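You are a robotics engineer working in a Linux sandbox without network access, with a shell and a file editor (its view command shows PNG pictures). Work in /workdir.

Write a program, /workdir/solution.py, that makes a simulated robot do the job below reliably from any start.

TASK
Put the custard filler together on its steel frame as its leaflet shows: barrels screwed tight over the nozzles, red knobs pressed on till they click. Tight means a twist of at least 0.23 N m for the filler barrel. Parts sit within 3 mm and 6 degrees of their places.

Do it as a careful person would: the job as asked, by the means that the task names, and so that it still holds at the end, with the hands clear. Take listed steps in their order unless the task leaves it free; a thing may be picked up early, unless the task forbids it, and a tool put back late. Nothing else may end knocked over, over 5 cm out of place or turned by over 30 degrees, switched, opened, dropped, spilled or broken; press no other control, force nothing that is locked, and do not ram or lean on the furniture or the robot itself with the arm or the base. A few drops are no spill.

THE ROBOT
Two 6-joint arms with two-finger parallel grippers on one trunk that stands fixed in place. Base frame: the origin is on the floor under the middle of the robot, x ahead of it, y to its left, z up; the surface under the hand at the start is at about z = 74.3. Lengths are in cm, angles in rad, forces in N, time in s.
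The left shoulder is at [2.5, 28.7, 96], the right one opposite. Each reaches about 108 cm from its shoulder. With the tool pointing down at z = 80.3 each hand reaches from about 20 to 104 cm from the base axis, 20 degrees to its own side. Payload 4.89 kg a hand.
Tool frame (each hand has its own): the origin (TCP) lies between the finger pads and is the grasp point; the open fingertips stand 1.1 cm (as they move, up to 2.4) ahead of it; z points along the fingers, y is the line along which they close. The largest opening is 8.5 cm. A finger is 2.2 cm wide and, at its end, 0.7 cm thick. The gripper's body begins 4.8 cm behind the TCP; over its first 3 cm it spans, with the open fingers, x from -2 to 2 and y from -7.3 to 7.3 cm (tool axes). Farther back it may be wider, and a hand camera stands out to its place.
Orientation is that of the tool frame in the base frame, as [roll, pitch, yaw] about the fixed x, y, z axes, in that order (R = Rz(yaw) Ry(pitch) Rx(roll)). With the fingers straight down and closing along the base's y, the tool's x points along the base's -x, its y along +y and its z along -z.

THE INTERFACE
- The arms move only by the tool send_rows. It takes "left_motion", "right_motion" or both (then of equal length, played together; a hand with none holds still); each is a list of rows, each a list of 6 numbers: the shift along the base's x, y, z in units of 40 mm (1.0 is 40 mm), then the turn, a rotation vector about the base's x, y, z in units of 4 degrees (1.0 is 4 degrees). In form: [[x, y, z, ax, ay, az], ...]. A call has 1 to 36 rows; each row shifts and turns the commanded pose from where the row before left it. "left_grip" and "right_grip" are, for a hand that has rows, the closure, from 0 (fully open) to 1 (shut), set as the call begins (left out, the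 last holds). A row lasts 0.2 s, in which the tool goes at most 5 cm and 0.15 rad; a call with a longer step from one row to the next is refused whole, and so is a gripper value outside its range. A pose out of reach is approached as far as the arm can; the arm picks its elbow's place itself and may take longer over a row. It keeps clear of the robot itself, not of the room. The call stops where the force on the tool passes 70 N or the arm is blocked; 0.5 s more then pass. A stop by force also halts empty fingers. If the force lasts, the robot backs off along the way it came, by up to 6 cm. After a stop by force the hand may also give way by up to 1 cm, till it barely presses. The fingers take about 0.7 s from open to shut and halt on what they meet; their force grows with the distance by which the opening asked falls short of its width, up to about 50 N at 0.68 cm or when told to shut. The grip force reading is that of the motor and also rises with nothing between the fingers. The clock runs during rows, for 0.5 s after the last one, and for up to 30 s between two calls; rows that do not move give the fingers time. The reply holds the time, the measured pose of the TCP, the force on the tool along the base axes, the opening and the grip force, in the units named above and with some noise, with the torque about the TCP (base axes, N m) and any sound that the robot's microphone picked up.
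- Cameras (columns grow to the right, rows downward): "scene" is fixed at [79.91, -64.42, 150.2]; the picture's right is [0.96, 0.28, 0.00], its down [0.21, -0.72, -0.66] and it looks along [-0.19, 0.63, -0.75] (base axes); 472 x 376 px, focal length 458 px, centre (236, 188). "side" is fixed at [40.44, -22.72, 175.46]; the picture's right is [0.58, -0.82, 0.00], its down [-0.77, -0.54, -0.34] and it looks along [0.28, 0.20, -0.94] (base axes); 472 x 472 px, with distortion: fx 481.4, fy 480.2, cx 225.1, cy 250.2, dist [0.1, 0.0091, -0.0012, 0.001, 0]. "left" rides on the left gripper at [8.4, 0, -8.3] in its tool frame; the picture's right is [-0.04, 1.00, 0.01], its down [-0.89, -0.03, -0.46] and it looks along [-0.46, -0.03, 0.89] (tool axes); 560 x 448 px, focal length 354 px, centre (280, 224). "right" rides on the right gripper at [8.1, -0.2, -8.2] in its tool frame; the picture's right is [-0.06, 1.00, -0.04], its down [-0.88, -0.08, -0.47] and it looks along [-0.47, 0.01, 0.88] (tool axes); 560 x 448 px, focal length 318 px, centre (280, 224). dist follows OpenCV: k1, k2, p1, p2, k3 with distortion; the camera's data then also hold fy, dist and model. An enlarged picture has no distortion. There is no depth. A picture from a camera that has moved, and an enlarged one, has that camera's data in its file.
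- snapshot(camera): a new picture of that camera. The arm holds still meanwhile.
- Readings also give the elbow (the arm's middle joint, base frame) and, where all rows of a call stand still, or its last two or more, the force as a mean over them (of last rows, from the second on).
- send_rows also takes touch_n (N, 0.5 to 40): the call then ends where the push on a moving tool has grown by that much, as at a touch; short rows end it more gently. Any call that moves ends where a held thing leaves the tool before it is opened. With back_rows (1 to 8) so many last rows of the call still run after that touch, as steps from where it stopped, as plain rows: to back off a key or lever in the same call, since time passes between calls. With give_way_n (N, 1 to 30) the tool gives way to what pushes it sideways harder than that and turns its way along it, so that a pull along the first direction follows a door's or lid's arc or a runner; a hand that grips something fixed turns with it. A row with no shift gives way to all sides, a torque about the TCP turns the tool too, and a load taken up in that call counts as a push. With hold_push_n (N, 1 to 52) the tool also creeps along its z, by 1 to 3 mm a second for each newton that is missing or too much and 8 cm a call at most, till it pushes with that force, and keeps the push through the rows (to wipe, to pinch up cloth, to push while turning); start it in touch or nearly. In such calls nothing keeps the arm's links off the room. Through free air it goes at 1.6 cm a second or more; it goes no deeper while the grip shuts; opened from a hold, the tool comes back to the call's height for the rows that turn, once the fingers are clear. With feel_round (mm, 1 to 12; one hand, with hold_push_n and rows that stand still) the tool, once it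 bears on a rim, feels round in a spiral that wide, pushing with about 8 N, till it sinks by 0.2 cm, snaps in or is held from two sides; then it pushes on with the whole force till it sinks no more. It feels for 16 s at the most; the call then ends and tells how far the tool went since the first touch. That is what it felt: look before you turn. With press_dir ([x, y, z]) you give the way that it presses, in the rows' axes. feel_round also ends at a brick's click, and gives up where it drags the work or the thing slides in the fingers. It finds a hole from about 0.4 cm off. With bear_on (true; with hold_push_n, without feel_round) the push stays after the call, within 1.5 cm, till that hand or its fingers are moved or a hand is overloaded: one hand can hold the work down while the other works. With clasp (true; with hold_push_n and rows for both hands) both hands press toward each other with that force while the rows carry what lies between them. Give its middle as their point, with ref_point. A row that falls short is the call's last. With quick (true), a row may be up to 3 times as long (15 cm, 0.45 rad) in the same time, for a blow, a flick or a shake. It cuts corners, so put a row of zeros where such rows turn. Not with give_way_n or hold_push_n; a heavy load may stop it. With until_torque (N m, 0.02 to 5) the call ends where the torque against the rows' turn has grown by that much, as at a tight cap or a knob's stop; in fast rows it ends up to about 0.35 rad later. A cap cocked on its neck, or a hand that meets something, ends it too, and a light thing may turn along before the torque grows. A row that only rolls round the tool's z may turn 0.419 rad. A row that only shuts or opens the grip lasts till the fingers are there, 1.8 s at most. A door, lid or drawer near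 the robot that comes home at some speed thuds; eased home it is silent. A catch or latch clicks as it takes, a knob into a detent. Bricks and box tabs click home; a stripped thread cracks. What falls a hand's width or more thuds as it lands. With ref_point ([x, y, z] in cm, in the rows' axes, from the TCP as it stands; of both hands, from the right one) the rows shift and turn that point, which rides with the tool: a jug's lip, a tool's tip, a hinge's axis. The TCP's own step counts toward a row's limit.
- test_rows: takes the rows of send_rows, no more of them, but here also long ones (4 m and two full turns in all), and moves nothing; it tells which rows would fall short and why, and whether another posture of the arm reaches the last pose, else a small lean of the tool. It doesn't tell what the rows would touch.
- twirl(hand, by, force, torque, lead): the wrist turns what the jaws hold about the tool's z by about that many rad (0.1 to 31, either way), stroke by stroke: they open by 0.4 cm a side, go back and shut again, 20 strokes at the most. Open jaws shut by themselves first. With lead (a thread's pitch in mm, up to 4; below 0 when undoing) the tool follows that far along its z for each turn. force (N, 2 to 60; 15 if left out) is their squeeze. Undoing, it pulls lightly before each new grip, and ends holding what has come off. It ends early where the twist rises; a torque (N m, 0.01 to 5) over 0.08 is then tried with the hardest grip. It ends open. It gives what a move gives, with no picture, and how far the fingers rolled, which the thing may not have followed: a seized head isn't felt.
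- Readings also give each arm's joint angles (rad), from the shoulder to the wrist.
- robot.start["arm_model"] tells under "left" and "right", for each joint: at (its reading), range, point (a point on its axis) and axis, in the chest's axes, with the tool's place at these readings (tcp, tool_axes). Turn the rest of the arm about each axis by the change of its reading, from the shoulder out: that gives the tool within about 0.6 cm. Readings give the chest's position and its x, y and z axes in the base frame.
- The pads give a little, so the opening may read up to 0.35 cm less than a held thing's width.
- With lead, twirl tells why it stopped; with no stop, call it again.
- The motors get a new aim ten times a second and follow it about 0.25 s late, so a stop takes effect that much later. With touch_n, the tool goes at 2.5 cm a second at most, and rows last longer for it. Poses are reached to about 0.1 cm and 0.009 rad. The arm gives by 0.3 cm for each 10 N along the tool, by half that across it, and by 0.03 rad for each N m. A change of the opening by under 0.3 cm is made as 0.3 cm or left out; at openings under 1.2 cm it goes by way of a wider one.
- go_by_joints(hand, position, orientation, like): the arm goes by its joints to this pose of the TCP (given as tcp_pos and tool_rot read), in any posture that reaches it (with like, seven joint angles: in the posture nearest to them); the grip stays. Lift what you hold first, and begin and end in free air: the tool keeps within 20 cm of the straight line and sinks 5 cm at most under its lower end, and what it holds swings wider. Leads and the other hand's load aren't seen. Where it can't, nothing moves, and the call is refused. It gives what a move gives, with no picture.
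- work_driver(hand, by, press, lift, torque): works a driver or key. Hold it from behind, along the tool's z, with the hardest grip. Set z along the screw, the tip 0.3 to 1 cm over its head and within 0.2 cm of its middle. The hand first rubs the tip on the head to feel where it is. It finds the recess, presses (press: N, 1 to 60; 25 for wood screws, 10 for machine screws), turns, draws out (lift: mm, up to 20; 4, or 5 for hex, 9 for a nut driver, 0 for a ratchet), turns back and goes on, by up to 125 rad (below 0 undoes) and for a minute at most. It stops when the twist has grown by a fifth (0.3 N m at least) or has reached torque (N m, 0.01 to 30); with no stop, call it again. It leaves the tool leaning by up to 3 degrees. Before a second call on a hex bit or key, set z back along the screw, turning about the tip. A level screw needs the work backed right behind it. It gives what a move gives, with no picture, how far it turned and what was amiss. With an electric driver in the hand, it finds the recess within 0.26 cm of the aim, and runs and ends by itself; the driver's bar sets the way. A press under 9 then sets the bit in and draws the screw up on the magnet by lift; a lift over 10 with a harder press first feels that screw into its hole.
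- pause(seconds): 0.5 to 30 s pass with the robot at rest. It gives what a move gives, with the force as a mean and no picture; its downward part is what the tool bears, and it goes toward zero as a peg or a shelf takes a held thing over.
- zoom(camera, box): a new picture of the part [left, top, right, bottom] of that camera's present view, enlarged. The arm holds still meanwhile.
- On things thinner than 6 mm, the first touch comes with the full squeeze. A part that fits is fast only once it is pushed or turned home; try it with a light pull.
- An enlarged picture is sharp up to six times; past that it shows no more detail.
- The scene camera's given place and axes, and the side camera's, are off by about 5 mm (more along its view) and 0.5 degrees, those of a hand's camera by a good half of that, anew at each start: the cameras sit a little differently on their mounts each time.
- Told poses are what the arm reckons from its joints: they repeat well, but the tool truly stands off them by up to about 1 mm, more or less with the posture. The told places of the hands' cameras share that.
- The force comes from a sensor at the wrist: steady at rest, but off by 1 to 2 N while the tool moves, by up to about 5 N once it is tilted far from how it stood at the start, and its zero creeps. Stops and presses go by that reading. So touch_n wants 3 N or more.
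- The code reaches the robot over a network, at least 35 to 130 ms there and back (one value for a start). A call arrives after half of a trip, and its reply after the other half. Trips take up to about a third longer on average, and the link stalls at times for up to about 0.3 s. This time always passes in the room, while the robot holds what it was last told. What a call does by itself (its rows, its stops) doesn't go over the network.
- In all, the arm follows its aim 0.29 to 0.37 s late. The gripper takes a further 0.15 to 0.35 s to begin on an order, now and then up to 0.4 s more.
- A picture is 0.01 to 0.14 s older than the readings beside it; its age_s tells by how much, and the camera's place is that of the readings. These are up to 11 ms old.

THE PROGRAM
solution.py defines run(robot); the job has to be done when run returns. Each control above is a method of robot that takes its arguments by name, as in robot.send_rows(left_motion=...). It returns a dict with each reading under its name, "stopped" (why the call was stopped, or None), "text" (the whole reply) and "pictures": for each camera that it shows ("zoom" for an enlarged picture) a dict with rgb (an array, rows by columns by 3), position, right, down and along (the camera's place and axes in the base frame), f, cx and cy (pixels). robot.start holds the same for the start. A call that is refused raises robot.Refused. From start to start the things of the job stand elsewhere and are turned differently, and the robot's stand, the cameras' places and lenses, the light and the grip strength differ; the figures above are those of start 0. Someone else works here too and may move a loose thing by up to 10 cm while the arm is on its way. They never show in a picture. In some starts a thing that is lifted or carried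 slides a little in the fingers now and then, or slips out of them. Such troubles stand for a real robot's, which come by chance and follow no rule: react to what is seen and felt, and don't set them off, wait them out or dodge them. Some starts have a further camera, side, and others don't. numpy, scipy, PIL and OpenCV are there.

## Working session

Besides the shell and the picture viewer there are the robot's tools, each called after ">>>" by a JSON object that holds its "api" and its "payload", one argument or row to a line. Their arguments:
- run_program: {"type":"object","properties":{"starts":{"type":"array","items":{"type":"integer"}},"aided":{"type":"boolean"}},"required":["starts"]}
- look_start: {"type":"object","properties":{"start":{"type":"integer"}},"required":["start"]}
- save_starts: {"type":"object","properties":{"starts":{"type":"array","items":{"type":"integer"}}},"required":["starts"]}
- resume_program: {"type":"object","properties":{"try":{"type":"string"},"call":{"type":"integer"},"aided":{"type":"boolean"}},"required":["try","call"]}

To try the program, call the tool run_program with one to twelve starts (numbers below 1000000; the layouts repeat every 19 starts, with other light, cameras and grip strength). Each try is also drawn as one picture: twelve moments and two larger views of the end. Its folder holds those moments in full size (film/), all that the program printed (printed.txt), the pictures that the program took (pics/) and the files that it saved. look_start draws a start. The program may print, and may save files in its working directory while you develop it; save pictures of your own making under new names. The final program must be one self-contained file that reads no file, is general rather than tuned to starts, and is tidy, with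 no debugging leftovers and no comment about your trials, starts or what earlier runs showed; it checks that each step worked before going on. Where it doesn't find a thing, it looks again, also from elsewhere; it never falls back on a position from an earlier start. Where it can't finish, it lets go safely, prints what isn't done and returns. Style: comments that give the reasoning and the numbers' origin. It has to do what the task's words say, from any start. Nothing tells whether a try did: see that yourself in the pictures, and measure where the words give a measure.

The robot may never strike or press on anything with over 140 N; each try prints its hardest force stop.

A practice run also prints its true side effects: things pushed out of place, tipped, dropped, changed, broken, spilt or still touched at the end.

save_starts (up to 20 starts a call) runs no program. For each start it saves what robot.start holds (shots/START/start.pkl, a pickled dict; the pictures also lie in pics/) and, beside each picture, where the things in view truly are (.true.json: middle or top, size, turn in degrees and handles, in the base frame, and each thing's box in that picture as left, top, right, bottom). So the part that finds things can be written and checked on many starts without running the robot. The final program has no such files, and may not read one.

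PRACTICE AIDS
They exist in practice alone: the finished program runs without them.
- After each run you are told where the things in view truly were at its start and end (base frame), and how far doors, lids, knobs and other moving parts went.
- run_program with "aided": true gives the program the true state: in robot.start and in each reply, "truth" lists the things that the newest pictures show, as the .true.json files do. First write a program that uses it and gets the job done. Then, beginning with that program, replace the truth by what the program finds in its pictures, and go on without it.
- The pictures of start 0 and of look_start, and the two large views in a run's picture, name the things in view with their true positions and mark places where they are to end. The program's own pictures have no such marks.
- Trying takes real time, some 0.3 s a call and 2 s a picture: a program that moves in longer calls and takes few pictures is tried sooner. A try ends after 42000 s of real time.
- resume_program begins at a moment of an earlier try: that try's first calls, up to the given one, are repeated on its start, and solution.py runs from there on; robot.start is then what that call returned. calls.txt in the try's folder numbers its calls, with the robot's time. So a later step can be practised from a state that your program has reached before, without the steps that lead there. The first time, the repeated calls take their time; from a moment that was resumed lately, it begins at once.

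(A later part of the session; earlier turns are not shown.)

```bash
cd /workdir && cat src/40_plan.py
```

```text
# -------------------------------------------------------------------------------- planning

# held: the part in tool axes; width: the part's, between the pads; opening: the fingers' around it.
# In a makeshift grip the part may twist as the fingers shut.
Grip = collections.namedtuple("Grip", "cost held width opening makeshift", defaults=[False])
# empty, loaded: the tool's poses from where it holds a part at the site up to travelling height.
Way = collections.namedtuple("Way", "cost site empty loaded")
Plan = collections.namedtuple("Plan", "cost arm grip pick")
EASY = 3.8  # the cost of a plan that turns a part upright with room all round, and a little more

# Where the pads may take a part: how far along its axis (the bar: from its middle), its width
# there, how far the fingertips reach past that place, a cost for the less secure holds, and by
# how many degrees the fingers close askew to its diameter.
Hold = collections.namedtuple("Hold", "along width depth cost skew", defaults=[0, 0])
HOLDS = {
    "nozzle": [Hold(4.08, 2.62, 0.55), Hold(4.08, 2.62, 0.3, 0.5), Hold(2.4, 1.68, 0.3, 1)],
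    "barrel": [Hold(4.4, 3.71, 1.1), Hold(5.7, 3.71, 1.1, 0.4), Hold(6.3, 3.71, 0.5, 1.5), Hold(1.1, 4.26, 0.6, 1.5)],
    "piston": [Hold(6.3, 1.3, 0.7), Hold(6.5, 1.3, 0.35, 0.5), Hold(4.4, 1.3, 0.5, 1), Hold(1.3, 3.0, 0.5, 1)],
    "knob": [Hold(0.95, 2.22, 0.6), Hold(1.0, 2.22, 0.25, 0.6)],
    "bar": [Hold(along, 2.62, depth, (along / 2.5) ** 2 + 0.9 - 2 * depth)
            for along in range(-4, 5) for depth in (0.45, 0.25)],
}
# These are just good enough to fish a part out of a corner that it has rolled into.
MAKESHIFT_HOLDS = {
    "nozzle": [Hold(1.5, 1.68, 0.2, 2)] + [Hold(4.12, 2.62, 0.3, 2, side * 30) for side in (-1, 1)]
    + [Hold(2.25, 4.5, 0.3, 2, side * 90) for side in (-1, 1)],
    "barrel": [Hold(3.65, 7.3, 0.3, 2, side * 90) for side in (-1, 1)]
    + [Hold(0.9, 4.7, 0.3, 3, side * 25) for side in (-1, 1)],
    "piston": [Hold(8.5, 0.75, 0.3, 2)] + [Hold(1.27, 3.9, 0.3, 2, side * 38) for side in (-1, 1)],
    "knob": [Hold(0.85, 2.66, 0.3, 2, side * 45) for side in (-1, 1)]
    + [Hold(1.0, 1.98, 0.3, 2, side * 90) for side in (-1, 1)],
    "bar": [Hold(side * along, 2.62, 0.25, along / 2) for side in (-1, 1) for along in (5.5, 8)]
    + [Hold(along, 1.12, 0.6, 2, side * 90) for side in (-1, 1) for along in (-3, 3)],
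}


def grip_on(kind, scale, hold, pitch, play, aside=0):
    """A hold with the fingers at `pitch` degrees to the part's axis and `play` cm beside it when open.

    With the part `aside` of the pads' middle, a slanting finger's lower corner stays off the bench.
    """
    place, crosswise = ([0, hold.along, 0.56], 90) if kind == "bar" else ([0, 0, hold.along], 0)
    width = hold.width * scale
    pose = (shift([aside, 0, fingertip(width) - hold.depth]) @ pitched(pitch) @ POINTING_DOWN
            @ turn([np.radians(hold.skew), 0, 0]) @ yawed(crosswise) @ shift(-scale * np.array(place)))
    return Grip(hold.cost + 2.5 * (0.8 - play), Thing(kind, pose, scale), width, min(width + 2 * play, WIDEST))


@functools.lru_cache(maxsize=None)
def grips(kind, scale, makeshift):
    """All grips in which only the pads touch the part."""
    if makeshift:
        choices = HOLDS[kind] + MAKESHIFT_HOLDS[kind], range(-180, 180, 5), [0.35], (-0.55, -0.25, 0.55)
    else:
        choices = HOLDS[kind], range(-180, 180, 9), (0.8, 0.35)
    found = []
    for choice in itertools.product(*choices):
        grip = grip_on(kind, scale, *choice)._replace(makeshift=makeshift)
        balls = hand_balls(grip.width)
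        if np.min(grip.held.distance(balls[:, :3], 5) - balls[:, 3]) > -0.05:
            found.append(grip)
    return found


def tool_poses(arm, grip, site):
    """The reachable tool poses that hold a part at a site, each with a cost for its awkwardness."""
    spins = np.arange(0, 360, 180 if site.kind == "bar" else 10)
    tools = site.pose @ yawed(spins) @ np.linalg.inv(grip.held.pose)
    joints, reached = arm.solve(tools)
    tilt, lean = degrees_between(tools[:, :3, 2], -UP), degrees_between(tools[:, :3, 1], UP) - 90
    to_limit = np.minimum(joints - JOINT_LOW, JOINT_HIGH - joints).min(1)
    cost = (tilt / 45) ** 2 + (lean / 12) ** 2 + 2 * np.maximum(0.4 - to_limit, 0) + 0.05 * np.abs(joints[:, 5])
    for tried in arm.tried:  # a second try had better differ from the first
        if length(tried[:3, 3] - site.middle) < site.radius + 3:
            turned = length(turn_between(tried, tools))
            cost += 2 * np.exp(-2 * turned ** 2) * (length(tools[:, :3, 3] - tried[:3, 3]) < 1.5)
    keep = reached & (tilt < 100) & (np.abs(lean) < 32)
    return tools[keep], cost[keep]


def crowding(arm, poses, width, solids, slide):
    """A cost for how close the hand comes to things at each pose; infinite where it would touch.

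    The bench, the frame and what is seated on it may be felt for over the last `slide` cm.
    Loose things get a wider berth, since a nozzle on its tip falls at the lightest touch.
    """
    balls = hand_balls(width)
    centres, radii = carry(poses, balls[:, :3]), balls[:, 3]
    firm = [thing for thing in solids if thing.seated or thing.kind == "frame"]
    loose = [thing for thing in solids if thing not in firm]
    to_firm = arm.world.room(centres + slide * UP, radii, firm, 0).min(-1)
    to_loose = arm.world.room(centres, radii, loose, -np.inf).min(-1)
    cost = (np.maximum(0.45 - to_firm, 0) / 0.4) ** 2 + (np.maximum(1.0 - to_loose, 0) / 0.4) ** 2
    return np.where((to_firm < 0.12) | (to_loose < 0.2), np.inf, cost)


def poor_sight(arm, grip, tool):
    """A cost that is low where the two cameras see a held part from well apart."""
    eye = carry(np.linalg.inv(tool), arm.world.scene.mount[None, :3, 3])[0]
    points, middle = grip.held.skin[::9], grip.held.middle
    spread = length(np.cross(unit(eye - middle), unit(arm.camera.mount[:3, 3] - middle)))
    return 0.8 * (1 - spread + behind_balls(points, eye, hand_balls(grip.width)).mean())


def along_corners(corners):
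    return np.concatenate([corners[:1]] + [between(a, b, 2.0) for a, b in zip(corners, corners[1:])])


def way_out(world, part, solids):
    """The shifts that take a part from under whatever overhangs it, so that it can go straight up."""
    def room(shifts):
        return world.room(part.skin + shifts[:, None], 0, solids, -np.inf).min()

    at_rest, options = room(np.zeros((1, 3))), []
    slides = [(0, 0, 0.6)] + list(itertools.product((0.6, 1.2, 2, 3, 4.5, 6, 8), range(0, 360, 30), (0.6, 0.12)))
    for far, bearing, rise in slides:
        first = rise * UP
        second = first + far * yawed(world.frame.yaw + bearing)[:3, 0]
        if far == 0 or room(spaced(first, second, 0.5)) > min(at_rest, 0.25) - 0.13:
            options.append((room(spaced(second + 0.3 * UP, second + 12 * UP, 0.6)), [first, second]))
            if options[-1][0] > 0.45:
                break
    return max(options, key=lambda option: option[0])[1]


def way_to(arm, grip, site, solids, slide=0.0, shifts=()):
    """The cheapest way for the hand to get to and from a site, with the part and without; or None."""
    def raised(pose, by):
        return shift(max(by, 0.5) * UP) @ pose

    tools, costs = tool_poses(arm, grip, site)
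    if not len(tools):
        return None
    world, best = arm.world, None
    least = costs + crowding(arm, tools, grip.opening, solids, slide)
    low, high = site.skin[:, 2].min() - world.bench, site.skin[:, 2].max() - world.bench
    lift = max(TALLEST + 1.4, PARTS[site.kind].entry * site.scale + 2.5 if site.seated else 0) - low
    for i, back in itertools.product(np.argsort(least), (4, 8)):
        if least[i] >= (best.cost if best else np.inf):
            break
        # The empty hand comes and goes along its fingers; their tips are up to 3 cm below the TCP.
        near = tools[i] @ shift(-back * UP)
        empty = np.array([tools[i], near, raised(near, world.bench + max(TALLEST, high) + 4.4 - near[2, 3])])
        loaded = [tools[i]] + [shift(by) @ tools[i] for by in shifts]
        loaded = np.array(loaded + [raised(loaded[-1], lift)])
        cost = (costs[i] + 0.02 * back + site.seated * poor_sight(arm, grip, tools[i]))
        if cost >= (best.cost if best else np.inf):
            continue
        joints, reached = arm.solve(np.concatenate([along_corners(empty), along_corners(loaded)]))
        if reached.all() and arm.link_room(joints, solids, 0, arm.other.parking).min() > 0.2:
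            cost += max(crowding(arm, along_corners(empty), grip.opening, solids, slide).max(),
                        crowding(arm, along_corners(loaded), grip.width, solids, slide).max())
            if cost < (best.cost if best else np.inf):
                best = Way(cost, site, empty, loaded)
    return best


def slide_of(goal):
    """From how high a part may be let go: in its seat, or 3 mm over the bench."""
    return PARTS[goal.kind].slide if goal.seated else 0.3


def way_to_any(arm, grip, goals, solids):
    ways = [way_to(arm, grip, goal, solids, slide_of(goal)) for goal in goals]
    return min(filter(None, ways), key=lambda way: way.cost, default=None)


def plan_move(world, part, goals, solids, limit=np.inf, makeshift=False):
    """The cheapest arm and grip, at a cost under the limit, that take a part to one of the goals; or None."""
    options = []
    for arm, grip in itertools.product(world.arms, grips(part.kind, part.scale, makeshift)):
        own = grip.cost + 0.2 * arm.parked
        at_pick = np.min(tool_poses(arm, grip, part)[1], initial=np.inf)
        if own + at_pick < limit:
            at_goal = min(np.min(tool_poses(arm, grip, goal)[1], initial=np.inf) for goal in goals)
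            options.append((own + at_pick + at_goal, own, at_goal, arm, grip))
    shifts, best = way_out(world, part, solids), None
    for least, own, at_goal, arm, grip in sorted(options, key=lambda option: option[0]):
        if least >= limit:
            break
        pick = way_to(arm, grip, part, solids, shifts=shifts)
        place = pick and own + pick.cost + at_goal < limit and way_to_any(arm, grip, goals, solids)
        if place and own + pick.cost + place.cost < limit:
            best = Plan(own + pick.cost + place.cost, arm, grip, pick)
            limit = best.cost - 0.3  # a smaller gain isn't worth the search
    return best


def fingertips_on(part, pitch):
    """The shut fingertips 3 mm over a standing part, as a grip."""
    return grip_on(part.kind, part.scale, Hold(part.shape.skin[:, 2].max() + 0.3, 0, 0), pitch, 0)


def plan_drag(world, part, solids):
    """How shut fingertips on top of a part can draw it 6 cm toward more room; or None."""
    paths = np.arange(0, 6.1, 0.5)[:, None] * yawed(np.arange(0, 360, 10))[:, None, :3, 0]
    room = world.room(part.skin + paths[:, :, None], 0, solids, -np.inf, 6).min(-1)
    pull = paths[np.argmax(room[:, -1] + 20 * room.min(1)), -1]
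    # The fingertips hold best on the highest point near the middle.
    points = part.middle + part.radius * grid(*[np.linspace(-0.6, 0.6, 19)] * 2, np.linspace(-0.6, 1, 70))
    points = points[part.distance(points, 0) < 0]
    merit = points[:, 2] - 0.15 * length((points - part.middle)[:, :2])
    for _ in range(8):
        top = points[np.argmax(merit)]
        merit[length((points - top)[:, :2]) < 0.2 * part.radius] = -np.inf
        # A knob stands in for that point, since the hand may turn freely about it.
        site = Thing("knob", shift(top - 2 * SHAPES["knob"].middle), 1.0)
        grips_there = [fingertips_on(site, pitch) for pitch in (0, 20, -20, 40, -40)]
        ways = [(arm, grip, way_to(arm, grip, site, solids, shifts=[pull])) for arm in world.arms for grip in grips_there]
        plans = [Plan(way.cost, arm, grip, way) for arm, grip, way in ways if way]
        if plans:
            return min(plans, key=lambda plan: plan.cost)
    return None


def free_places(world, part, solids):
    """The part in its steady ways to rest, at the roomiest spots of the bench that lie near it."""
    tilts = {"nozzle": (0, 77), "barrel": (0, 93), "piston": (0, 90), "knob": (0, 90), "bar": (0,)}
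    spots = carry(world.frame.pose, grid(np.arange(-30, 13, 3), np.arange(-30, 31, 3), [0]))
    places = []
    for tilt in tilts[part.kind]:
        for yaw in range(0, 360 if tilt else 180 if part.kind == "bar" else 1, 45):
            model = part.resting(yawed(world.frame.yaw + yaw) @ pitched(tilt))
            room = world.room(model.skin[::7] + spots[:, None], 0, solids, -np.inf, 9).min(1)
            merit = np.minimum(room, 9) - 0.05 * length(spots - part.middle) - 0.05 * length(spots - world.spot(-15, 0))
            for _ in range(2):
                spot = spots[np.argmax(merit)]
                places.append((merit.max() - 3 * bool(tilt), model.moved(shift(spot))))
                merit[length(spots - spot) < 18] = -np.inf
    return [place for _, place in sorted(places, key=lambda pair: -pair[0])]
```

```bash
cd /workdir && cat src/35_world.py; cat dev/hook.py dev/extra2.py dev/t30.py dev/rep.py
```

```text
# ------------------------------------------------------------------------------------- map

# The frame is bolted to the bench, so the bench's front edge and the two walls keep their
# distances from it. In the frame's axes: x away from the robot, y along the seats to the left.
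BENCH_FRONT, BACK_WALL, SIDE_WALL = -40.5, 39.0, 46.0
# Right of this stands another job's kit, which the hands only pass at a height.
OTHER_JOB, OTHER_JOB_HEIGHT = -49.0, 27.0
# Loose things may be moved unseen, so the arms travel above the tallest, a standing piston.
TALLEST = 10.2

# For each kind, in the order of the search (large things first, since they hide small ones):
# how many there are, and its ways to rest as (tilt, height), the likeliest first.
KINDS = {
    "rack": (1, [(0, 0), (90, 0)]),
    "bar": (1, [(0, 1.4), (0, 0), (90, 0)]),
    "barrel": (3, [(93, 0), (0, 0), (180, 0)]),
    "rest": (1, [(0, 0)]),
    "mould": (6, [(0, 0)]),
    "piston": (3, [(0, 0), (90, 0), (100, 0)]),
    "nozzle": (3, [(0, 0), (77, 0), (180, 0)]),
    "knob": (3, [(0, 0), (90, 0), (129, 0), (180, 0)]),
}

# The parts in the leaflet's order. The heights are those of a part's foot over the bench, and
# follow from the shapes: where it may first meet what it goes on, where it is let go, and where
# it is once fast. From `slide` above that rest, it is guided well enough to be let go early.
# `push` is the most force that it gets: the push fits may take 49 N, and 70 N stop the arm.
Seat = collections.namedtuple("Seat", "entry rest home slide push")
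PARTS = {
    "nozzle": Seat(BOSS_TOP, 2.43, 2.43, 1.0, 20),
    "barrel": Seat(6.93, 5.93, 5.26, 0.0, 12),
    "piston": Seat(12.56, 7.34, 7.34, 1.0, 58),
    "bar": Seat(16.62, 14.65, 14.65, 0.0, 25),
    "knob": Seat(16.62, 15.9, 15.8, 0.3, 58),
}
SURE = 0.8  # a likeness that clutter never reaches
GONE = 0.35  # a likeness that a thing in its mapped place never falls under


def least_likeness(thing):
    """Clutter can match half of a grey thing's outline, but it seldom has the right colour too."""
    return 0.45 if set(thing.shape.marks) - {"plain"} else 0.57


def best_first(pairs):
    return sorted(pairs, key=lambda pair: -pair[0])


class World:
    """The map: the frame, the room around it, and the things seen on the bench."""

    def __init__(self):
        self.frame = None
        self.scene = None  # the fixed camera
        self.things, self.arms = [], []
        self.missing = collections.Counter({kind: count for kind, (count, _) in KINDS.items()})
        self.last_seen = None  # where a thing last went missing

    @property
    def bench(self):
        return self.frame.pose[2, 3]

    def spot(self, x, y, z=0.0):
        return carry(self.frame.pose, np.array([[x, y, z]], float))[0]

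    def on_bench(self, points):
        """Base points in the frame's axes."""
        return (points - self.frame.pose[:3, 3]) @ self.frame.pose[:3, :3]

    def loose(self, kind):
        return [thing for thing in self.things if thing.kind == kind and not thing.seated]

    def seated(self):
        return [thing for thing in self.things if thing.seated]

    def solids(self, but=()):
        return [thing for thing in [self.frame] + self.things if thing and thing not in but]

    def empty_seats(self, kind):
        """A part of that kind as it would rest in each place that still lacks one."""
        places = [Thing(kind, self.frame.pose @ shift(np.array([0, y, PARTS[kind].rest]) * self.frame.scale),
                        self.frame.scale, seated=True) for y in ([0] if kind == "bar" else [0, -PITCH, PITCH])]
        return [place for place in places if not any(
            part.kind == kind and length(part.middle - place.middle) < 3 for part in self.seated())]

    def solids_at(self, kind, but):
        """The solids as they will be when the last part of that kind is fetched."""
        earlier = list(PARTS)[:list(PARTS).index(kind)]
        return ([thing for thing in self.solids(but) if thing.seated or thing.kind not in earlier]
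                + [place for other in earlier for place in self.empty_seats(other)]
                + self.empty_seats(kind)[:-1])

    def undone(self, kind):
        return KINDS[kind][0] - sum(part.kind == kind and part.fast for part in self.seated())

    def room(self, centres, radii, solids, floor, within=1.5):
        """The free space round each ball, down to a height over the bench; over `within`, a lower bound."""
        if self.frame is None:
            return np.full(centres.shape[:-1], within)
        x, y, z = np.moveaxis(self.on_bench(centres), -1, 0)
        # The walls get 1 cm more, since their distance is known no better than that.
        free = np.minimum(np.minimum(BACK_WALL - x, SIDE_WALL - y) - 1.0, z - floor)
        free = np.minimum(free, np.max([BENCH_FRONT - x, y - OTHER_JOB, z - OTHER_JOB_HEIGHT], 0))
        flat, margin = centres.reshape(-1, 3), np.max(radii) + within
        low, high = flat.min(0), flat.max(0)
        for thing in solids:
            if length(thing.middle - np.clip(thing.middle, low, high)) < thing.radius + margin:
                free = np.minimum(free, thing.distance(centres, radii + within))
        return free - radii

    def lose(self, thing):
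        """Notes that a thing is no longer where it was."""
        self.things = [other for other in self.things if other is not thing]
        self.missing[thing.kind] += 1
        self.last_seen = np.r_[thing.middle[:2], self.bench]

    def is_propped(self, thing):
        """Whether it is a part that lies on or against something, in none of its own ways to rest."""
        low = (thing.skin[:, 2].min() - self.bench) / thing.scale
        return thing.kind in PARTS and not any(abs(thing.tilt - tilt) < 1 and abs(low - height) < 0.2
                                               for tilt, height in KINDS[thing.kind][1])

    def refit(self, thing, views, instead_of=None):
        """A loose thing moved onto its edges in the views, and its likeness there."""
        solids = self.solids(but=[thing, instead_of])
        views = [view for view in views if view.contains(thing.skin[::5]).any()]
        views = sorted(views, key=lambda view: -view.per_cm(thing.middle)
                       * view.sees(thing.skin[::5], solids).mean() ** 2)[:4]
        upright = bool(thing.shape.bands) and abs(thing.axis[2]) > 0.999
        found = fit(thing, views, solids, (0.4, 0.4, 0.03), (0, 0, 0 if upright else 20 / thing.radius),
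                    growth={"mould": 0.04, "leaflet": 0.015}.get(thing.kind, 0))  # these have their own scales
        score, propped = likeness(found, views, solids), self.is_propped(thing)
        # Only several views tell a part's height and slant. So free a fit has to match 0.08 better.
        if score and thing.kind in PARTS and (propped or not upright) and len(views) > 1:
            levers = np.hypot(np.roll(thing.shape.half, 1), np.roll(thing.shape.half, 2))
            leaning = fit(found, views, solids, [0.25] * 3, 25 / levers * [1, 1, not thing.shape.bands],
                          found.pose @ shift(thing.shape.middle))
            leaning_score = likeness(leaning, views, solids) or 0
            if leaning_score > score + (-0.03 if propped else 0.08) and leaning.skin[:, 2].min() > self.bench - 0.2:
                return leaning, leaning_score - 0.08
        return found, score and score - 0.08 * propped

    def models(self, kind, attitude, height):
        """The kind in an attitude, at yaws so close that its ends lie within 0.3 cm of one."""
        model = Thing(kind, attitude, self.frame.scale)
        full_turn = 180 if model.shape.boxes else 360 if abs(model.axis[2]) < 0.999 else 1
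        return [model.resting(yawed(yaw) @ attitude, height * model.scale)
                for yaw in np.arange(0, full_turn, np.degrees(0.6 / model.radius))]

    def settled(self, things, eye, views):
        """Yields each match slid toward the eye, to where something bears it and several views agree."""
        solids = self.solids()
        for thing in things:
            ray = eye - thing.middle
            shifts = np.outer(np.arange(-2, 16, 0.2), ray / ray[2])
            skins, twins = thing.skin[::3] + shifts[:, None], [other for other in solids if other.kind == thing.kind]
            # Hard by its like, it would only be that one seen twice.
            shifts = shifts[(np.abs(self.room(skins, 0, solids, 0).min(1)) < 0.3)
                            & (self.room(skins, 0, twins, -np.inf).min(1) > 1)]
            near = [view for view in views if view.contains(thing.middle)]
            if len(shifts) and near:
                scores = np.sum([agreement(thing, shifts, view) for view in near], 0) / (len(near) + 1)
                moved = thing.moved(shift(shifts[np.argmax(scores)]))
                if sum(view.sees(moved.skin[::9], solids).mean() > 0.5 for view in near) > 1:
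                    yield scores.max(), moved

    def guesses(self, kind, views, newest):
        """Rounds of matches in the newest views: in each way to rest, then as a part may have fallen."""
        spots = carry(self.frame.pose, grid(np.arange(BENCH_FRONT, BACK_WALL, 0.35),
                                            np.arange(OTHER_JOB, SIDE_WALL, 0.35), [0]))
        for tilt, height in KINDS[kind][1]:
            models = self.models(kind, pitched(tilt), height)
            yield [match for view in newest for match in matches(models, spots, view)]
        if kind in PARTS and self.last_seen is not None:
            spots = spots[self.room(spots + 2 * UP, 0, self.solids(), -np.inf, 10) < max(models[0].radius, 3)]
            models = [model for tilt in (range(-45, 46, 15) if kind == "bar" else range(0, 181, 15))
                      for model in self.models(kind, pitched(tilt) @ yawed(90), 1.5)]
            found = [(view, [thing for _, thing in best_first(matches(models, spots, view))]) for view in newest]
            yield [match for view, things in found for match in self.settled(things[:300], view.eye, views)]

    def search(self, rounds, views, wanted):
        """Puts up to `wanted` things on the map, the best borne out first.

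        The guesses come in rounds; a later round is tried only if the earlier ones leave doubt.
        """
        goal, doubtful = len(self.things) + wanted, []

        def has_room(thing):
            return len(self.things) < goal and not any(thing.overlaps(other) for other in self.solids())

        for guesses in rounds:
            tried, patience = [], len(doubtful) + 12 + 3 * wanted
            for _, guess in best_first(guesses)[:600]:
                # A fit can settle on the wrong edges, so each place gets up to three tries.
                if sum(length(guess.middle - middle) < 0.8 for middle in tried) < 3:
                    if len(doubtful) < patience and has_room(guess):
                        tried.append(guess.middle)
                        thing, score = self.refit(guess, views)
                        if score and score > SURE and has_room(thing):
                            self.things.append(thing)
                        elif score:
                            doubtful.append((score, thing))
            if len(self.things) == goal:
                break
        for score, thing in best_first(doubtful):
            if score > least_likeness(thing) and has_room(thing):
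                self.things.append(thing)

    def find_leaflet(self, views):
        """Maps the leaflet, which leans back by 30 degrees somewhere behind the frame."""
        spots = carry(self.frame.pose, grid(np.arange(10, 28, 0.35), np.arange(-16, 16, 0.35), [0.56]))
        models = [Thing("leaflet", yawed(self.frame.yaw + yaw) @ pitched(30), scale)
                  for yaw, scale in grid(np.arange(-9, 10, 1.5), np.arange(0.9, 1.11, 0.025))]
        self.search([[match for view in views for match in matches(models, spots, view)]], views, 1)

    def find_missing(self, views, newest):
        """Searches the newest views for whatever the map lacks; all the views have to bear it out."""
        for kind in +self.missing:
            known = len(self.things)
            self.search(self.guesses(kind, views, newest), views, self.missing[kind])
            self.missing[kind] -= len(self.things) - known

    def find_seated(self, kind, views):
        """Sees whether a missing part has fallen right into its place."""
        for place in self.empty_seats(kind):
            found = fit(place, views, self.solids(), (0.05, 0.05, 0.05))
            near = length(found.middle - place.middle) < 0.3
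            if self.missing[kind] and near and (likeness(found, views, self.solids()) or 0) > 0.7:
                self.things.append(place)
                self.missing[kind] -= 1

    def strike_off(self, views):
        """Takes the loose things that the views contradict off the map, and returns them."""
        gone = []
        for thing in [thing for kind in KINDS for thing in self.loose(kind)]:
            score = likeness(thing, views, self.solids(but=[thing]))
            if score is not None and score < SURE:  # it may have been nudged
                found, better = self.refit(thing, views)
                if better and better > max(score + 0.15, least_likeness(found)):
                    thing.pose = found.pose
                elif score < GONE:
                    self.lose(thing)
                    gone.append(thing)
        return gone


# ---- development hook (not part of the final program)
import pickle as _pk, time as _time, traceback as _tb
np.set_printoptions(precision=2, suppress=True, linewidth=200)
_VIEWS = []; _LAST = {}; _LOG = []
_NAMES = {'bar': 'push bar', 'nozzle': 'steel nozzle', 'piston': 'white piston', 'barrel': 'filler barrel', 'knob': 'red knob', 'rack': 'nozzle rack', 'rest': 'bar rest', 'mould': 'small nylon mould'}
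def _say(*a):
    if not _LOG: _LOG.append(open('notes.txt', 'w'))
    print(_LAST.get('n'), f"{_LAST.get('t', 0):.0f}s", *a, file=_LOG[0], flush=True)
def _err(thing):
    c = [t for t in _LAST.get('truth') or [] if t['name'] == _NAMES.get(thing.kind)]
    if not c: return ''
    t = min(c, key=lambda t: length(thing.middle - t['centre']))
    return f"err {thing.middle - t['centre']} tilt {thing.tilt:.1f}/{t['tilt']}"
def _state(w):
    return dict(frame=w.frame and (w.frame.pose.copy(), w.frame.scale), things=[(t.kind, t.pose.copy(), t.scale, t.seated, t.fast) for t in w.things], missing=dict(w.missing), last_seen=w.last_seen,
        fix={c.name: c.fix.copy() for c in [a.camera for a in w.arms] + [w.scene]}, offset={a.name: a.offset.copy() for a in w.arms}, tool={a.name: a.pose.copy() for a in w.arms},
        held={a.name: (a.held.kind, a.held.pose.copy(), a.grip.width, a.grip.opening) for a in w.arms if a.held}, width={a.name: a.width for a in w.arms}, way_back={a.name: list(a.way_back) for a in w.arms})
_vinit = View.__init__
def _vnew(self, picture, camera):
    _vinit(self, picture, camera)
    _VIEWS.append(dict(n=_LAST.get('n'), tag='/'.join(f.name for f in _tb.extract_stack()[-7:-2] if not f.name.startswith(('_', '<'))), hand=camera.name, balls=np.float32(self.robot_balls),
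        pic={k: v for k, v in picture.items() if k != 'rgb'}, truth=_LAST.get('newest'), **_state(camera.world)))
    if len(_VIEWS) % 10 == 0: _pk.dump(_VIEWS, open('views.pkl', 'wb'))
View.__init__ = _vnew
def _wrap(cls, name):
    def deco(f):
        old = getattr(cls, name); setattr(cls, name, lambda *a, **k: f(old, *a, **k))
    return deco
_lk = likeness
def likeness(*a, **k):
    r = _lk(*a, **k); _LAST['liked'] = a[0]; _LAST.setdefault('like', []).append((a[0].kind[:4], r and round(float(r), 2))); return r
def _likes():
    return ' '.join(f'{k}{v}' for k, v in [x for x in _LAST.pop('like', []) if x[1] is not None][-12:])
@_wrap(Job, 'survey')
def _f(old, job):
    old(job); w = job.world; _likes()
    _say('SURVEY', w.frame.pose[:3, 3], f'{w.frame.yaw:.1f} {w.frame.scale:.3f}', 'missing', dict(+w.missing))
@_wrap(Job, 'look_for')
def _f(old, job, kind):
    w = job.world; before = list(w.things); _say('LOOK_FOR', kind, dict(+w.missing))
    try: old(job, kind)
    finally: _say('  found', [(t.kind, t.middle, _err(t)) for t in w.things if t not in before], 'missing', dict(+w.missing), _likes())
@_wrap(Job, 'fetch')
def _f(old, job, plan):
    p = plan.pick.site
    _say('FETCH', p.kind, p.middle, plan.arm.name, 'MAKESHIFT' * plan.grip.makeshift, f'cost {plan.cost:.1f} grip {plan.grip.cost:.1f} pick {plan.pick.cost:.1f} tilt {degrees_between(plan.pick.empty[0][:3, 2], -UP):.0f}', 'out', plan.pick.loaded[-2][:3, 3] - plan.pick.loaded[0][:3, 3])
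    old(job, plan); _say(f'  width {plan.arm.width} / {plan.grip.width:.2f}')
@_wrap(Job, 'watch')
def _f(old, job, arm, part, close):
    m = part.middle; _likes()
    try: old(job, arm, part, close)
    finally: _say('  watch', part.middle - m, _err(part), _likes())
@_wrap(Job, 'measure_held')
def _f(old, job, arm, *a):
    h = arm.held; _likes(); r = old(job, arm, *a)
    _say('  held', arm.held.pose[:3, 3] - h.pose[:3, 3], np.degrees(turn_between(h.pose, arm.held.pose)).round(1), 'before', _err(h.moved(arm.pose)), 'after', _err(arm.held.moved(arm.pose)), _likes()); return r
@_wrap(Job, 'lower')
def _f(old, job, arm, part, tool, *a):
    _LAST['felt'] = ''; _LAST['fmax'] = 0; r = old(job, arm, part, tool, *a)
    _say('  lower', r, arm.pose[:3, 3] - tool[:3, 3], f'tilt {degrees_between(tool[:3, 2], -UP):.0f}', 'seat' if a[0] else 'BENCH', 'F', _LAST['fmax'], _LAST['felt']); return r
@_wrap(Job, 'in_place')
def _f(old, job, arm, part, *a):
    _likes(); r = old(job, arm, part, *a); f = _LAST['liked']; _say('  in_place', r, 'seen', f.middle - part.middle, f'{f.tilt:.1f}', _err(part), _likes()); return r
@_wrap(Job, 'press')
def _f(old, job, knob):
    _LAST['fmax'] = 0
    try: old(job, knob)
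    finally: _say('  press', _LAST['fmax'])
_sinit = Setback.__init__
Setback.__init__ = lambda self, text: (_say('SETBACK', text), _sinit(self, text))[1]
class _Spy:
    def __init__(s, robot):
        s._r = robot; s.start = robot.start; s.Refused = robot.Refused; s.log = open('trace.txt', 'w'); s.n = 0; s.t = {}
    def __getattr__(s, name):
        def call(**k):
            t = _time.time(); s.n += 1
            try: r = getattr(s._r, name)(**k)
            except s.Refused as e:
                s.log.write(f'{s.n} {name} REFUSED {e}\n'); raise
            s.t[name] = s.t.get(name, 0) + _time.time() - t
            _LAST.update(n=s.n, t=r.get('time_s', _LAST.get('t', 0)))
            if name == 'zoom':
                _LAST['newest'] = r.get('truth') or []
                _LAST['truth'] = _LAST['newest'] + (_LAST.get('truth', []) if k['camera'] == 'scene' else [])
            hand = k.get('hand') or k.get('camera') or ('left' if 'left_motion' in k else 'right')
            extra = [l[:150] for l in r['text'].split('\n') if not l.startswith(('left_', 'right_', 'chest', 'time_s')) and 'joints allow' not in l]
            args = {a: (len(v) if 'motion' in a else round(v, 2) if isinstance(v, float) else v) for a, v in k.items()}
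            state = ' '.join(str(r.get(x, '')) for x in ['time_s'] + [hand + '_' + x for x in ('tcp_pos', 'width', 'grasp_force', 'contact_force', 'ft_torque')])
            if hand + '_contact_force' in r: _LAST['fmax'] = max(_LAST.get('fmax', 0), r[hand + '_contact_force'][2])
            if 'feel_round' in k: _LAST['felt'] = f'FELT {extra}'
            if name == 'twirl' or 'heard' in r['text']: _say('  ', name, extra)
            who = '/'.join([f.name for f in _tb.extract_stack()[:-1] if f.name not in ('send', 'call') and not f.name.startswith(('_', '<'))][-3:])
            s.log.write(f'{s.n} {who} {name} {args} {state} {extra}\n'); s.log.flush()
            r.pop('truth', None)
            return r
        return call
_run = run
def run(robot):
    spy = _Spy(robot); t = _time.time()
    try: _run(spy)
    finally:
        _pk.dump(_VIEWS, open('views.pkl', 'wb'))
        _say('real', round(_time.time() - t), 'cpu', round(_time.process_time()), {k: round(v) for k, v in spy.t.items()}, 'views', len(_VIEWS))


# ---- test of the recovery: parts are let go on the way
_DICE = []
@_wrap(Arm, 'go')
def _f(old, arm, goal, rest=0):
    if not _DICE: _DICE.append(np.random.default_rng(int(abs(arm.robot.start['pictures']['scene']['position'][0]) * 100)))
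    d = _DICE[0]
    if arm.held and d.random() < _P and len(_DICE) < 16:
        route = arm.route_to(goal)
        if route is not None:
            _DICE.append(1); k = int(max(0, d.uniform(-0.3, 0.65)) * len(route))
            if k: arm.send(route[:k])
            grip, arm.grip = arm.grip, None
            _say('DROP', grip.held.kind, arm.world.on_bench(grip.held.moved(arm.pose).middle))
            arm.send(route[k:k + 2], **{arm.name + '_grip': float(max(0, 1 - (arm.width + 2.2) / WIDEST))})
            arm.grip = grip
            arm.set_opening(0)
    old(arm, goal, rest)
_P = 0.5
from rep import *
for d,k in (('019_start301','bar'),('019_start303','barrel'),('019_start303','knob'),('019_start302','knob')):
    r=Run(d); w=r.world(r.meta[-1]['n']); t0=time.time()
    for a in w.arms: a.told=a.aim=a.parking; a.joints=a.solve(a.told)[0]; a.grip=None
    p=min(w.loose(k),key=lambda t:length(t.middle-w.frame.middle)); print(d,r.meta[-1]['n'],k,w.on_bench(p.middle),p.axis@w.frame.pose[:3,:3])
    plan=plan_drag(w,p,w.solids(but=[p]))
    if plan: L=plan.pick.loaded; print('  ',plan.cost,plan.arm.name,w.on_bench(plan.pick.site.point([0,0,1.98])),w.on_bench(L[1][:3,3])-w.on_bench(L[0][:3,3]),L[0][:3,2],time.time()-t0)
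"""replay views of full runs"""
from off import *
ST=pickle.load(open('/workdir/shots/0/start.pkl','rb'))
class Run:
    def __init__(s,d):
        s.d=d=d if '/' in d else '/workdir/runs/'+d
        s.meta=pickle.load(open(d+'/views.pkl','rb')); s.fs=sorted(glob.glob(d+'/pics/*zoom.png'),key=lambda f:int(os.path.basename(f).split('_')[0]))
        s.idx={m['n']:i for i,m in enumerate(s.meta)}
    def world(s,n):
        m=s.meta[s.idx[n]]; w=World(); r=O(); r.start=ST
        for h in('left','right'):
            a=Arm(r,h,w); a.offset=m['offset'][h]; a.told=a.aim=shift(-a.offset)@m['tool'][h]; a.joints=a.solve(a.told)[0]; a.camera.fix=m['fix'][h]; a.width=m['width'][h]; a.can_follow=lambda p:True
            if h in m['held']: k,P,wd,op=m['held'][h]; a.grip=Grip(0,Thing(k,P,m['frame'][1]),wd,op)
        w.scene=Camera(r,'scene',w); w.scene.fix=m['fix']['scene']
        w.frame=m['frame'] and Thing('frame',*m['frame']); w.missing=collections.Counter(m['missing']); w.last_seen=m['last_seen']
        for k,P,sc,se,f in m['things']: t=Thing(k,P,sc,se); t.fast=f; w.things.append(t)
        return w
    def view(s,n,w):
        i=s.idx[n]; m=s.meta[i]; pic=dict(m['pic'],rgb=np.array(Image.open(s.fs[i]).convert('RGB')))
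        cam=dict(left=w.arms[0].camera,right=w.arms[1].camera,scene=w.scene)[m['hand']]
        if hasattr(cam,'casts') and not cam.casts:
            cam.casts.append(None)
            first=[x['n'] for x in s.meta if x['hand']==m['hand'] and 'survey' in x['tag']+' survey'*('calibrate' in x['tag'])][:3]
            cam.casts.clear()
            for f in first: j=s.idx[f]; View(dict(s.meta[j]['pic'],rgb=np.array(Image.open(s.fs[j]).convert('RGB'))),cam)
        v=View(pic,cam); v.robot_balls=m['balls']; v.rgb=pic['rgb']; v.meta=m; return v
    def ns(s,word): return [m['n'] for m in s.meta if word in m['tag']]
def nearest(w,v):
    return min(w.things,key=lambda t:length(v.project(t.middle)-v.size/2))
```

```bash
cd /workdir && cat src/30_vision.py
```

```text
# ---------------------------------------------------------------------------------- vision

def camera_pose(picture):
    pose = shift(picture["position"])
    pose[:3, :3] = Rotation.from_matrix(
        np.c_[picture["right"], picture["down"], picture["along"]]).as_matrix()
    return pose


def sample(image, pixels):
    """The image at pixel places (... x 2); a pixel's middle lies at a half."""
    flat = np.asarray(pixels, np.float32).reshape(-1, 2) - np.float32(0.5)
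    block = np.resize(flat, (len(flat) // 1000 + 1, 1000, 2))  # OpenCV limits a map's sides
    values = np.float32(cv2.remap(image, block, None, cv2.INTER_LINEAR, borderMode=cv2.BORDER_REPLICATE))
    return values.reshape(block.size // 2, -1)[:len(flat)].reshape(pixels.shape[:-1] + image.shape[2:])


class Camera:
    """A camera that rides on an arm, or stands fixed."""

    def __init__(self, robot, name, world, arm=None):
        self.robot, self.name, self.world, self.arm = robot, name, world, arm
        picture = robot.start["pictures"][name]
        self.told_mount = np.linalg.inv(arm.told if arm else np.eye(4)) @ camera_pose(picture)
        self.fix = np.eye(4)  # from the told pose to the true one
        self.focal, self.size = picture["f"], np.array(picture["rgb"].shape[1::-1], float)

    @property
    def mount(self):
        return self.told_mount @ self.fix

    def view(self, target, span):
        """A picture, enlarged so that it is `span` cm high at the target."""
        pose = self.arm.pose @ self.mount if self.arm else self.mount
        x, y, depth = carry(np.linalg.inv(pose), np.array([target]))[0]
        per_cm = self.focal / max(depth, 1)
        half = self.size / 2 * np.clip(per_cm * span / self.size[1], 1 / 6, 1)
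        middle = np.clip(self.size / 2 + per_cm * np.array([x, y]), half, self.size - half)
        box = [int(v) for v in np.r_[middle - half, middle + half]]
        return View(self.robot.zoom(camera=self.name, box=box)["pictures"]["zoom"], self)


class View:
    """A picture, with what is needed to compare it with shapes."""

    def __init__(self, picture, camera):
        self.camera, self.told = camera, camera_pose(picture)
        self.focal, self.centre = picture["f"], np.array([picture["cx"], picture["cy"]])
        rgb = np.asarray(picture["rgb"], np.float32)
        self.size = np.array(rgb.shape[1::-1])
        balls = np.vstack([arm.balls() for arm in camera.world.arms])
        self.robot_balls = balls[length(balls[:, :3] - self.eye) > balls[:, 3] + 1]
        # Logarithms make an edge's strength independent of exposure. Most of any picture
        # is grey bench or steel, so taking off the median takes off the colour cast.
        light = cv2.GaussianBlur(rgb, (0, 0), 0.8) + 20
        logs = np.log(light)
        logs -= np.median((logs - logs[..., 1:2])[::4, ::4], (0, 1))
        # Colours are made twice as strong, which sets a thing's outline off from mere shading.
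        # Dozens of views are kept at a time, so they are stored in small whole numbers.
        self.vivid = np.int16(64 * (2 * light - light.mean(2, keepdims=True)))
        red, green, blue = cv2.split(logs)
        is_red, is_blue = np.uint8(red - green > 0.4), np.uint8(blue - red > 0.35)
        self.colours = {"red": is_red, "blue": is_blue, "plain": 1 - (is_red | is_blue)}
        dx, dy = (cv2.Scharr(logs, -1, i, 1 - i, scale=1 / 32) for i in (1, 0))
        tensor = np.stack([dx * dx - dy * dy, 2 * dx * dy, dx * dx + dy * dy], -1).mean(2)
        self.grain = max(0.003, np.sqrt(np.percentile(tensor[::4, ::4, 2], 40)))
        # Each pixel's edge direction as a doubled angle; of length 1 on a clear edge, 0 in grain.
        tensor = cv2.GaussianBlur(tensor, (0, 0), 1.1)
        self.edges = tensor[..., :2] / (tensor[..., 2:] + np.float32(2.5 * self.grain) ** 2)

    @property
    def pose(self):
        offset = self.camera.arm.offset if self.camera.arm else np.zeros(3)
        return shift(offset) @ self.told @ self.camera.fix

    @property
    def eye(self):
        return self.pose[:3, 3]

    def project(self, points):
        pose = self.pose
        local = np.dot(points - pose[:3, 3], pose[:3, :3])
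        return self.centre + self.focal * local[..., :2] / np.maximum(local[..., 2:], 0.01)

    def per_cm(self, point):
        return self.focal / length(point - self.eye)

    def contains(self, points):
        pixels = self.project(points)
        return np.all((pixels > 3) & (pixels < self.size - 3), -1)

    def normals(self, points, directions):
        along = unit(self.project(points + 0.01 * directions) - self.project(points))
        return along[:, ::-1] * [1, -1]

    def sees(self, points, solids):
        """Which points are in the picture, with neither the robot nor a known thing before them."""
        eye = self.eye
        rays = unit(eye - points)
        seen = self.contains(points) & ~behind_balls(points, eye, self.robot_balls)
        for thing in solids:
            to_thing = thing.middle - points
            aside = length(to_thing - np.maximum(np.sum(to_thing * rays, -1), 0)[:, None] * rays)
            test = seen & (aside < thing.radius)
            if test.any():
                seen[test] = ~thing.shape.hides(thing.local(points[test]), thing.local(eye))
        return seen

    def edges_across(self, pixels, normals, reach, per_cm):
        """Along each pixel's normal, pixel by pixel: the edges' exact offsets and how clear they are."""
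        offsets = np.arange(-int(reach) - 3, int(reach) + 4)
        line = pixels[:, None] + normals[:, None] * offsets[:, None]
        # Averaging over 3 mm of the edge brings a faint one out of the grain.
        sideways = np.multiply.outer(np.linspace(-0.15, 0.15, 5), normals[:, None, ::-1] * [1, -1])
        profile = sample(self.vivid, line + per_cm * sideways).mean(0)
        slope = np.sqrt(np.mean(np.square(profile[:, 2:] - profile[:, :-2]), -1)) / 2
        before, here, after = slope[:, :-2], slope[:, 1:-1], slope[:, 2:]
        strength = here / profile[:, 2:-2].mean(-1) / self.grain
        aligned = np.sum(sample(self.edges, line[:, 2:-2]) * doubled(normals)[:, None], -1) > 0.2
        peak = (here >= before) & (here > after) & (strength > 1.5) & aligned
        place = offsets[2:-2] + peak * (after - before) / np.maximum(4 * here - 2 * (before + after), 1e-9)
        return place, peak * strength / (strength + 8)


def behind_balls(points, eye, balls):
    """Whether any of the balls lies between each point and the eye."""
    rays, to_ball = unit(eye - points), balls[:, None, :3] - points
    along = np.clip(np.sum(to_ball * rays, -1), 0.2, length(eye - points))
    return np.any(length(to_ball - along[..., None] * rays) < balls[:, 3:] + 0.05, 0)


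def doubled(normals):
    x, y = normals.T
    return np.c_[x * x - y * y, 2 * x * y]


def sighted(thing, views, solids):
    """For each view that shows some of the thing: its visible edge points, their directions and share."""
    for view in views:
        if view.contains(thing.point(thing.shape.skin[::7])).any():
            points, directions = thing.outline(view.eye)
            # Edges under 3.5 pixels apart blur into one; only the one nearer the eye is kept.
            rays = unit(view.eye - points)
            across = unit(np.cross(directions, rays))
            aside, along, nearer = (axes @ points.T - np.sum(axes * points, 1)[:, None] for axes in
                                    (across, np.cross(rays, across), np.cross(across, directions)))
            blurred = np.any((np.abs(aside) < 3.5 / view.per_cm(thing.middle))
                             & (np.abs(along) < thing.shape.step) & (nearer > 0.12), 1)
            seen = view.sees(points, solids) & ~blurred
            if seen.sum() >= 6:
                yield view, points[seen], directions[seen], seen.sum() / np.sum(~blurred)


def adjust(place, slack, views, solids, start=None):
    """Finds the values for which the outline of place(values) lies on the pictures' edges.

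    slack is each value's likely size. Without a start, a first round tries 3000 sets of values,
    because the least-squares rounds would cling to whatever edges happen to lie nearest.
    """
    slack = np.array(slack, float)
    values, free = np.zeros(len(slack)) if start is None else start, np.flatnonzero(slack)
    for round_, reach in enumerate([1.2] * (start is None) + [0.2, 0.15, 0.11, 0.08, 0.07]):
        thing = place(values * slack)
        if round_ in (0, 1, 3):
            sights = [(view, thing.local(points), directions @ thing.pose[:3, :3])
                      for view, points, directions, _ in sighted(thing, views, solids)]
        if not sights:
            break
        nudged = []
        for index in free:
            other = place((values + 0.01 * (np.arange(len(slack)) == index)) * slack)
            nudged.append([view.project(other.point(local)) for view, local, _ in sights])
        thing = place(values * slack)
        draw = np.random.default_rng(0)
        trials = draw.normal(size=(3000, len(free))) * draw.uniform(0, 1.3, (3000, 1))
        votes, normal_matrix, pull = 1e-9, np.eye(len(free)), -values[free]
        for (view, local, directions), *others in zip(sights, *nudged):
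            points, per_cm = thing.point(local), view.per_cm(thing.middle)
            pixels = view.project(points)
            normals = view.normals(points, directions @ thing.pose[:3, :3].T)
            slopes = np.sum((np.array(others) - pixels) * normals, -1) / 0.01
            span, rows = max(reach * per_cm, 2.0), np.arange(len(points))
            offsets, clear = view.edges_across(pixels, normals, span, per_cm)
            if reach > 1:
                blur = 0.5 + 0.06 * per_cm
                field = np.pad(gaussian_filter1d(clear, blur) * blur, ((0, 0), (1, 1)))
                columns = np.clip(trials @ slopes + field.shape[1] / 2, 0, field.shape[1] - 1)
                votes = votes + field[rows, columns.astype(int)].sum(1)
                continue
            best = rows, np.argmax(clear * np.exp(-1.5 * (offsets / span) ** 2), 1)
            # A point is trusted to 0.5 mm and half a pixel; far misses are other things' edges.
            weights = clear[best] / (1 + (2 * offsets[best] / span) ** 2) ** 2 / (0.05 * per_cm + 0.5) ** 2
            normal_matrix = normal_matrix + (slopes * weights) @ slopes.T
            pull = pull + (slopes * weights) @ offsets[best]
        if reach > 1:
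            values[free] = trials[np.argmax(votes * (1 - 0.03 * length(trials)))]
        else:
            values[free] += np.linalg.solve(normal_matrix, pull)
    return place(values * slack)


def fit(thing, views, solids, shifts, turns=(0, 0, 0), basis=None, growth=0.0):
    """The thing moved onto its edges, by about that many cm along and degrees about basis' axes."""
    basis = shift(thing.middle) if basis is None else basis
    within = np.linalg.inv(basis) @ thing.pose

    def place(values):
        pose = basis @ shift(values[:3]) @ turn(values[3:6]) @ within
        return Thing(thing.kind, pose, thing.scale + values[6], thing.seated)

    return adjust(place, np.r_[shifts, np.radians(turns), growth], views, solids)


def likeness(thing, views, solids):
    """The share of its outline and colours that the pictures bear out; None if too little of it shows."""
    hits, colours, most = [], {}, 0
    for view, points, directions, share in sighted(thing, views, solids):
        pixels, normals = view.project(points), view.normals(points, directions)
        per_cm = view.per_cm(thing.middle)
        near = 0.8 + 0.06 * per_cm
        offsets, clear = view.edges_across(pixels, normals, near, per_cm)
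        hits.extend(np.any((clear > 0) & (np.abs(offsets) < near), 1))
        most = max(most, share)
        for colour, marks in thing.shape.marks.items():
            marks = thing.point(marks[thing.shape.faces(marks, thing.local(view.eye))])
            shown = sample(view.colours[colour], view.project(marks))[view.sees(marks, solids)]
            colours.setdefault(colour, [1]).extend(shown)
    # A half-hidden shape matches by chance more easily, unless its place is given, as on the frame.
    if most < (0.1 if thing.seated else 0.35):
        return None
    trust = 1 if thing.seated else min(1, 0.65 + 0.5 * most)
    return trust * np.mean(hits) * np.prod([min(1, 1.25 * np.mean(shown)) for shown in colours.values()])


def matches(models, spots, view):
    """Where in a view a thing may lie, as (score, thing): one of its models shifted onto a spot."""
    def swept(image, points, shifts):
        """The image's values at the points (columns) for each shift (rows); zero outside it."""
        x, y, z = shifts.T[:, :, None] + np.float32((points - eye) @ to_pixels).T[:, None]
        z = np.maximum(z, np.float32(0.01))
        return cv2.remap(image, x / z, y / z, cv2.INTER_NEAREST)

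    eye, (cx, cy) = view.eye, view.centre - 0.5
    to_pixels = view.pose[:3, :3] @ [[view.focal, 0, 0], [0, view.focal, 0], [cx, cy, 1]]
    spots = spots[view.contains(spots)]
    # Only spots near the thing's colour, or for a grey thing near an edge, are worth trying.
    bright = [colour for colour in models[0].shape.marks if colour != "plain"]
    for mask, near in [(view.colours[c], 4.0) for c in bright] or [(length(view.edges) > 0.8, 1.6)]:
        apart = cv2.distanceTransform(np.uint8(mask == 0), cv2.DIST_L2, 3)
        spots = spots[sample(apart, view.project(spots + models[0].middle)) < near * view.per_cm(spots)]
    edges = np.dstack([view.edges, np.ones_like(view.edges[..., 0])])
    # Within a tile of 12 cm a thing is seen from much the same side.
    tiles = np.floor(spots[:, 0] / 12) * 100 + np.floor(spots[:, 1] / 12)
    found = []
    for here in (spots[tiles == tile] for tile in np.unique(tiles)):
        centre = here.mean(0)
        shifts = np.float32((here - centre) @ to_pixels)
        for model in models:
            thing, left = model.moved(shift(centre)), np.arange(len(here))
            for colour in bright:
                marks = thing.point(thing.shape.marks[colour])
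                left = left[swept(view.colours[colour], marks, shifts).mean(1) > 0.3]
            points, directions = thing.sketch(eye)
            a, b = doubled(view.normals(points, directions)).T
            weights = np.float32([[a, b, 0 * a], [0 * a, 0 * a, 1 + 0 * a]]).T
            # A few points weed out most spots before all of them are tried.
            for count in (min(16, len(points)), len(points)):
                if len(left):
                    values = swept(edges, points[:count], shifts[left]).reshape(len(left), -1)
                    total, inside = (values @ weights[:count].reshape(-1, 2)).T
                    scores = total / (0.75 * inside + 0.25 * count)
                    left, scores = left[scores > 0.2], scores[scores > 0.2]
            while len(left):
                best = here[left[np.argmax(scores)]]
                found.append((scores.max(), model.moved(shift(best))))
                others = length(here[left] - best) > 1.5
                left, scores = left[others], scores[others]
    return found


def agreement(thing, shifts, view):
    """For each shift of a thing, how well the view's edges run along its outline; 1 at best."""
    points, directions = thing.sketch(view.eye)
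    places, wanted = points + shifts[:, None], doubled(view.normals(points, directions))
    return np.mean(np.sum(sample(view.edges, view.project(places)) * wanted, -1) * view.contains(places), 1)


def dark_discs(view, around, reach):
    """Points level with `around` where the view shows a dark disc of a bore's size."""
    cell = 0.15
    axis = np.arange(-reach, reach, cell)
    plane = around + np.stack(np.broadcast_arrays(axis[:, None], axis, 0), -1)
    light = np.log(sample(view.vivid.max(2), view.project(plane)))
    dx, dy = np.mgrid[-10:11, -10:11] * cell
    radius, angle = np.hypot(dx, dy), np.arctan2(dy, dx)
    bore = (radius > 0.45) & (radius < 0.8)  # wider than the push bar's holes
    rims = [(radius > 1.0) & (radius < 1.35) & (np.cos(angle - k * np.pi / 3) > 0.85) for k in range(6)]
    depth = np.min([cv2.filter2D(light, -1, rim / rim.sum() - bore / bore.sum()) for rim in rims], 0)
    return plane[(depth > 0.1) & (depth == cv2.dilate(depth, np.ones((15, 15), np.uint8)))]


def find_frame(view, around):
    """The frame's rough pose from its three bores, taken to be as high as `around`; or None."""
    discs = dark_discs(view, around, 36)
    best, frame = 0.5, None
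    for right, left in itertools.permutations(discs, 2):
        middle, (x, y, _) = (right + left) / 2, (left - right) / (2 * PITCH)
        scale = np.hypot(x, y)
        if y > 0 and 0.85 < scale < 1.18 and length(discs - middle).min() < 0.4:
            guess = Thing("frame", shift(middle - BOSS_TOP * scale * UP)
                          @ yawed(np.degrees(np.arctan2(-x, y))), scale)
            guess = fit(guess, [view], [], (0.3, 0.3, 0.5), (1, 1, 1))
            score = likeness(guess, [view], []) or 0
            if score > best:
                best, frame = score, guess.at(shift(guess.pose[:3, 3]) @ yawed(guess.yaw))
    return frame


def calibrate(frame, views):
    """Fits the frame's pose and scale together with the errors of the cameras and arms."""
    cameras = list(dict.fromkeys(view.camera for view in views))
    # The errors that the robot's data sheet names: 3 mm and 0.3 degrees for a hand's camera,
    # 5 mm and 0.5 degrees for the fixed one, 1 mm for an arm.
    slack = np.concatenate([[1, 1, 1, 2, 0.04]] + [
        np.repeat([0.3, 0.005, 0.05] if camera.arm else [0.5, 0.009, 0], 3) for camera in cameras])

    def place(values):
        for camera, (off, turned, arm_off) in zip(cameras, values[5:].reshape(-1, 3, 3)):
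            camera.fix = shift(off) @ turn(turned)
            if camera.arm:
                camera.arm.offset = arm_off
        return Thing("frame", frame.pose @ shift(values[:3]) @ yawed(values[3]), frame.scale + values[4])

    # The bores can't be mistaken for anything near them, so they give the edges' fit its start.
    pairs = []
    for view, bore in itertools.product(views, frame.shape.centres + BOSS_TOP * UP):
        pairs += [(view, bore, view.project(disc)) for disc in dark_discs(view, frame.point(bore), 4)
                  if length(disc - frame.point(bore)) < 2.5]

    def misses(values):
        moved = place(values * slack)
        return np.concatenate([0.5 * values] + [
            (view.project(moved.point(bore)) - pixel) / view.per_cm(moved.middle) / 0.1
            for view, bore, pixel in pairs])

    start = least_squares(misses, np.zeros(len(slack)), loss="soft_l1").x
    return adjust(place, slack, views, [], start)
```

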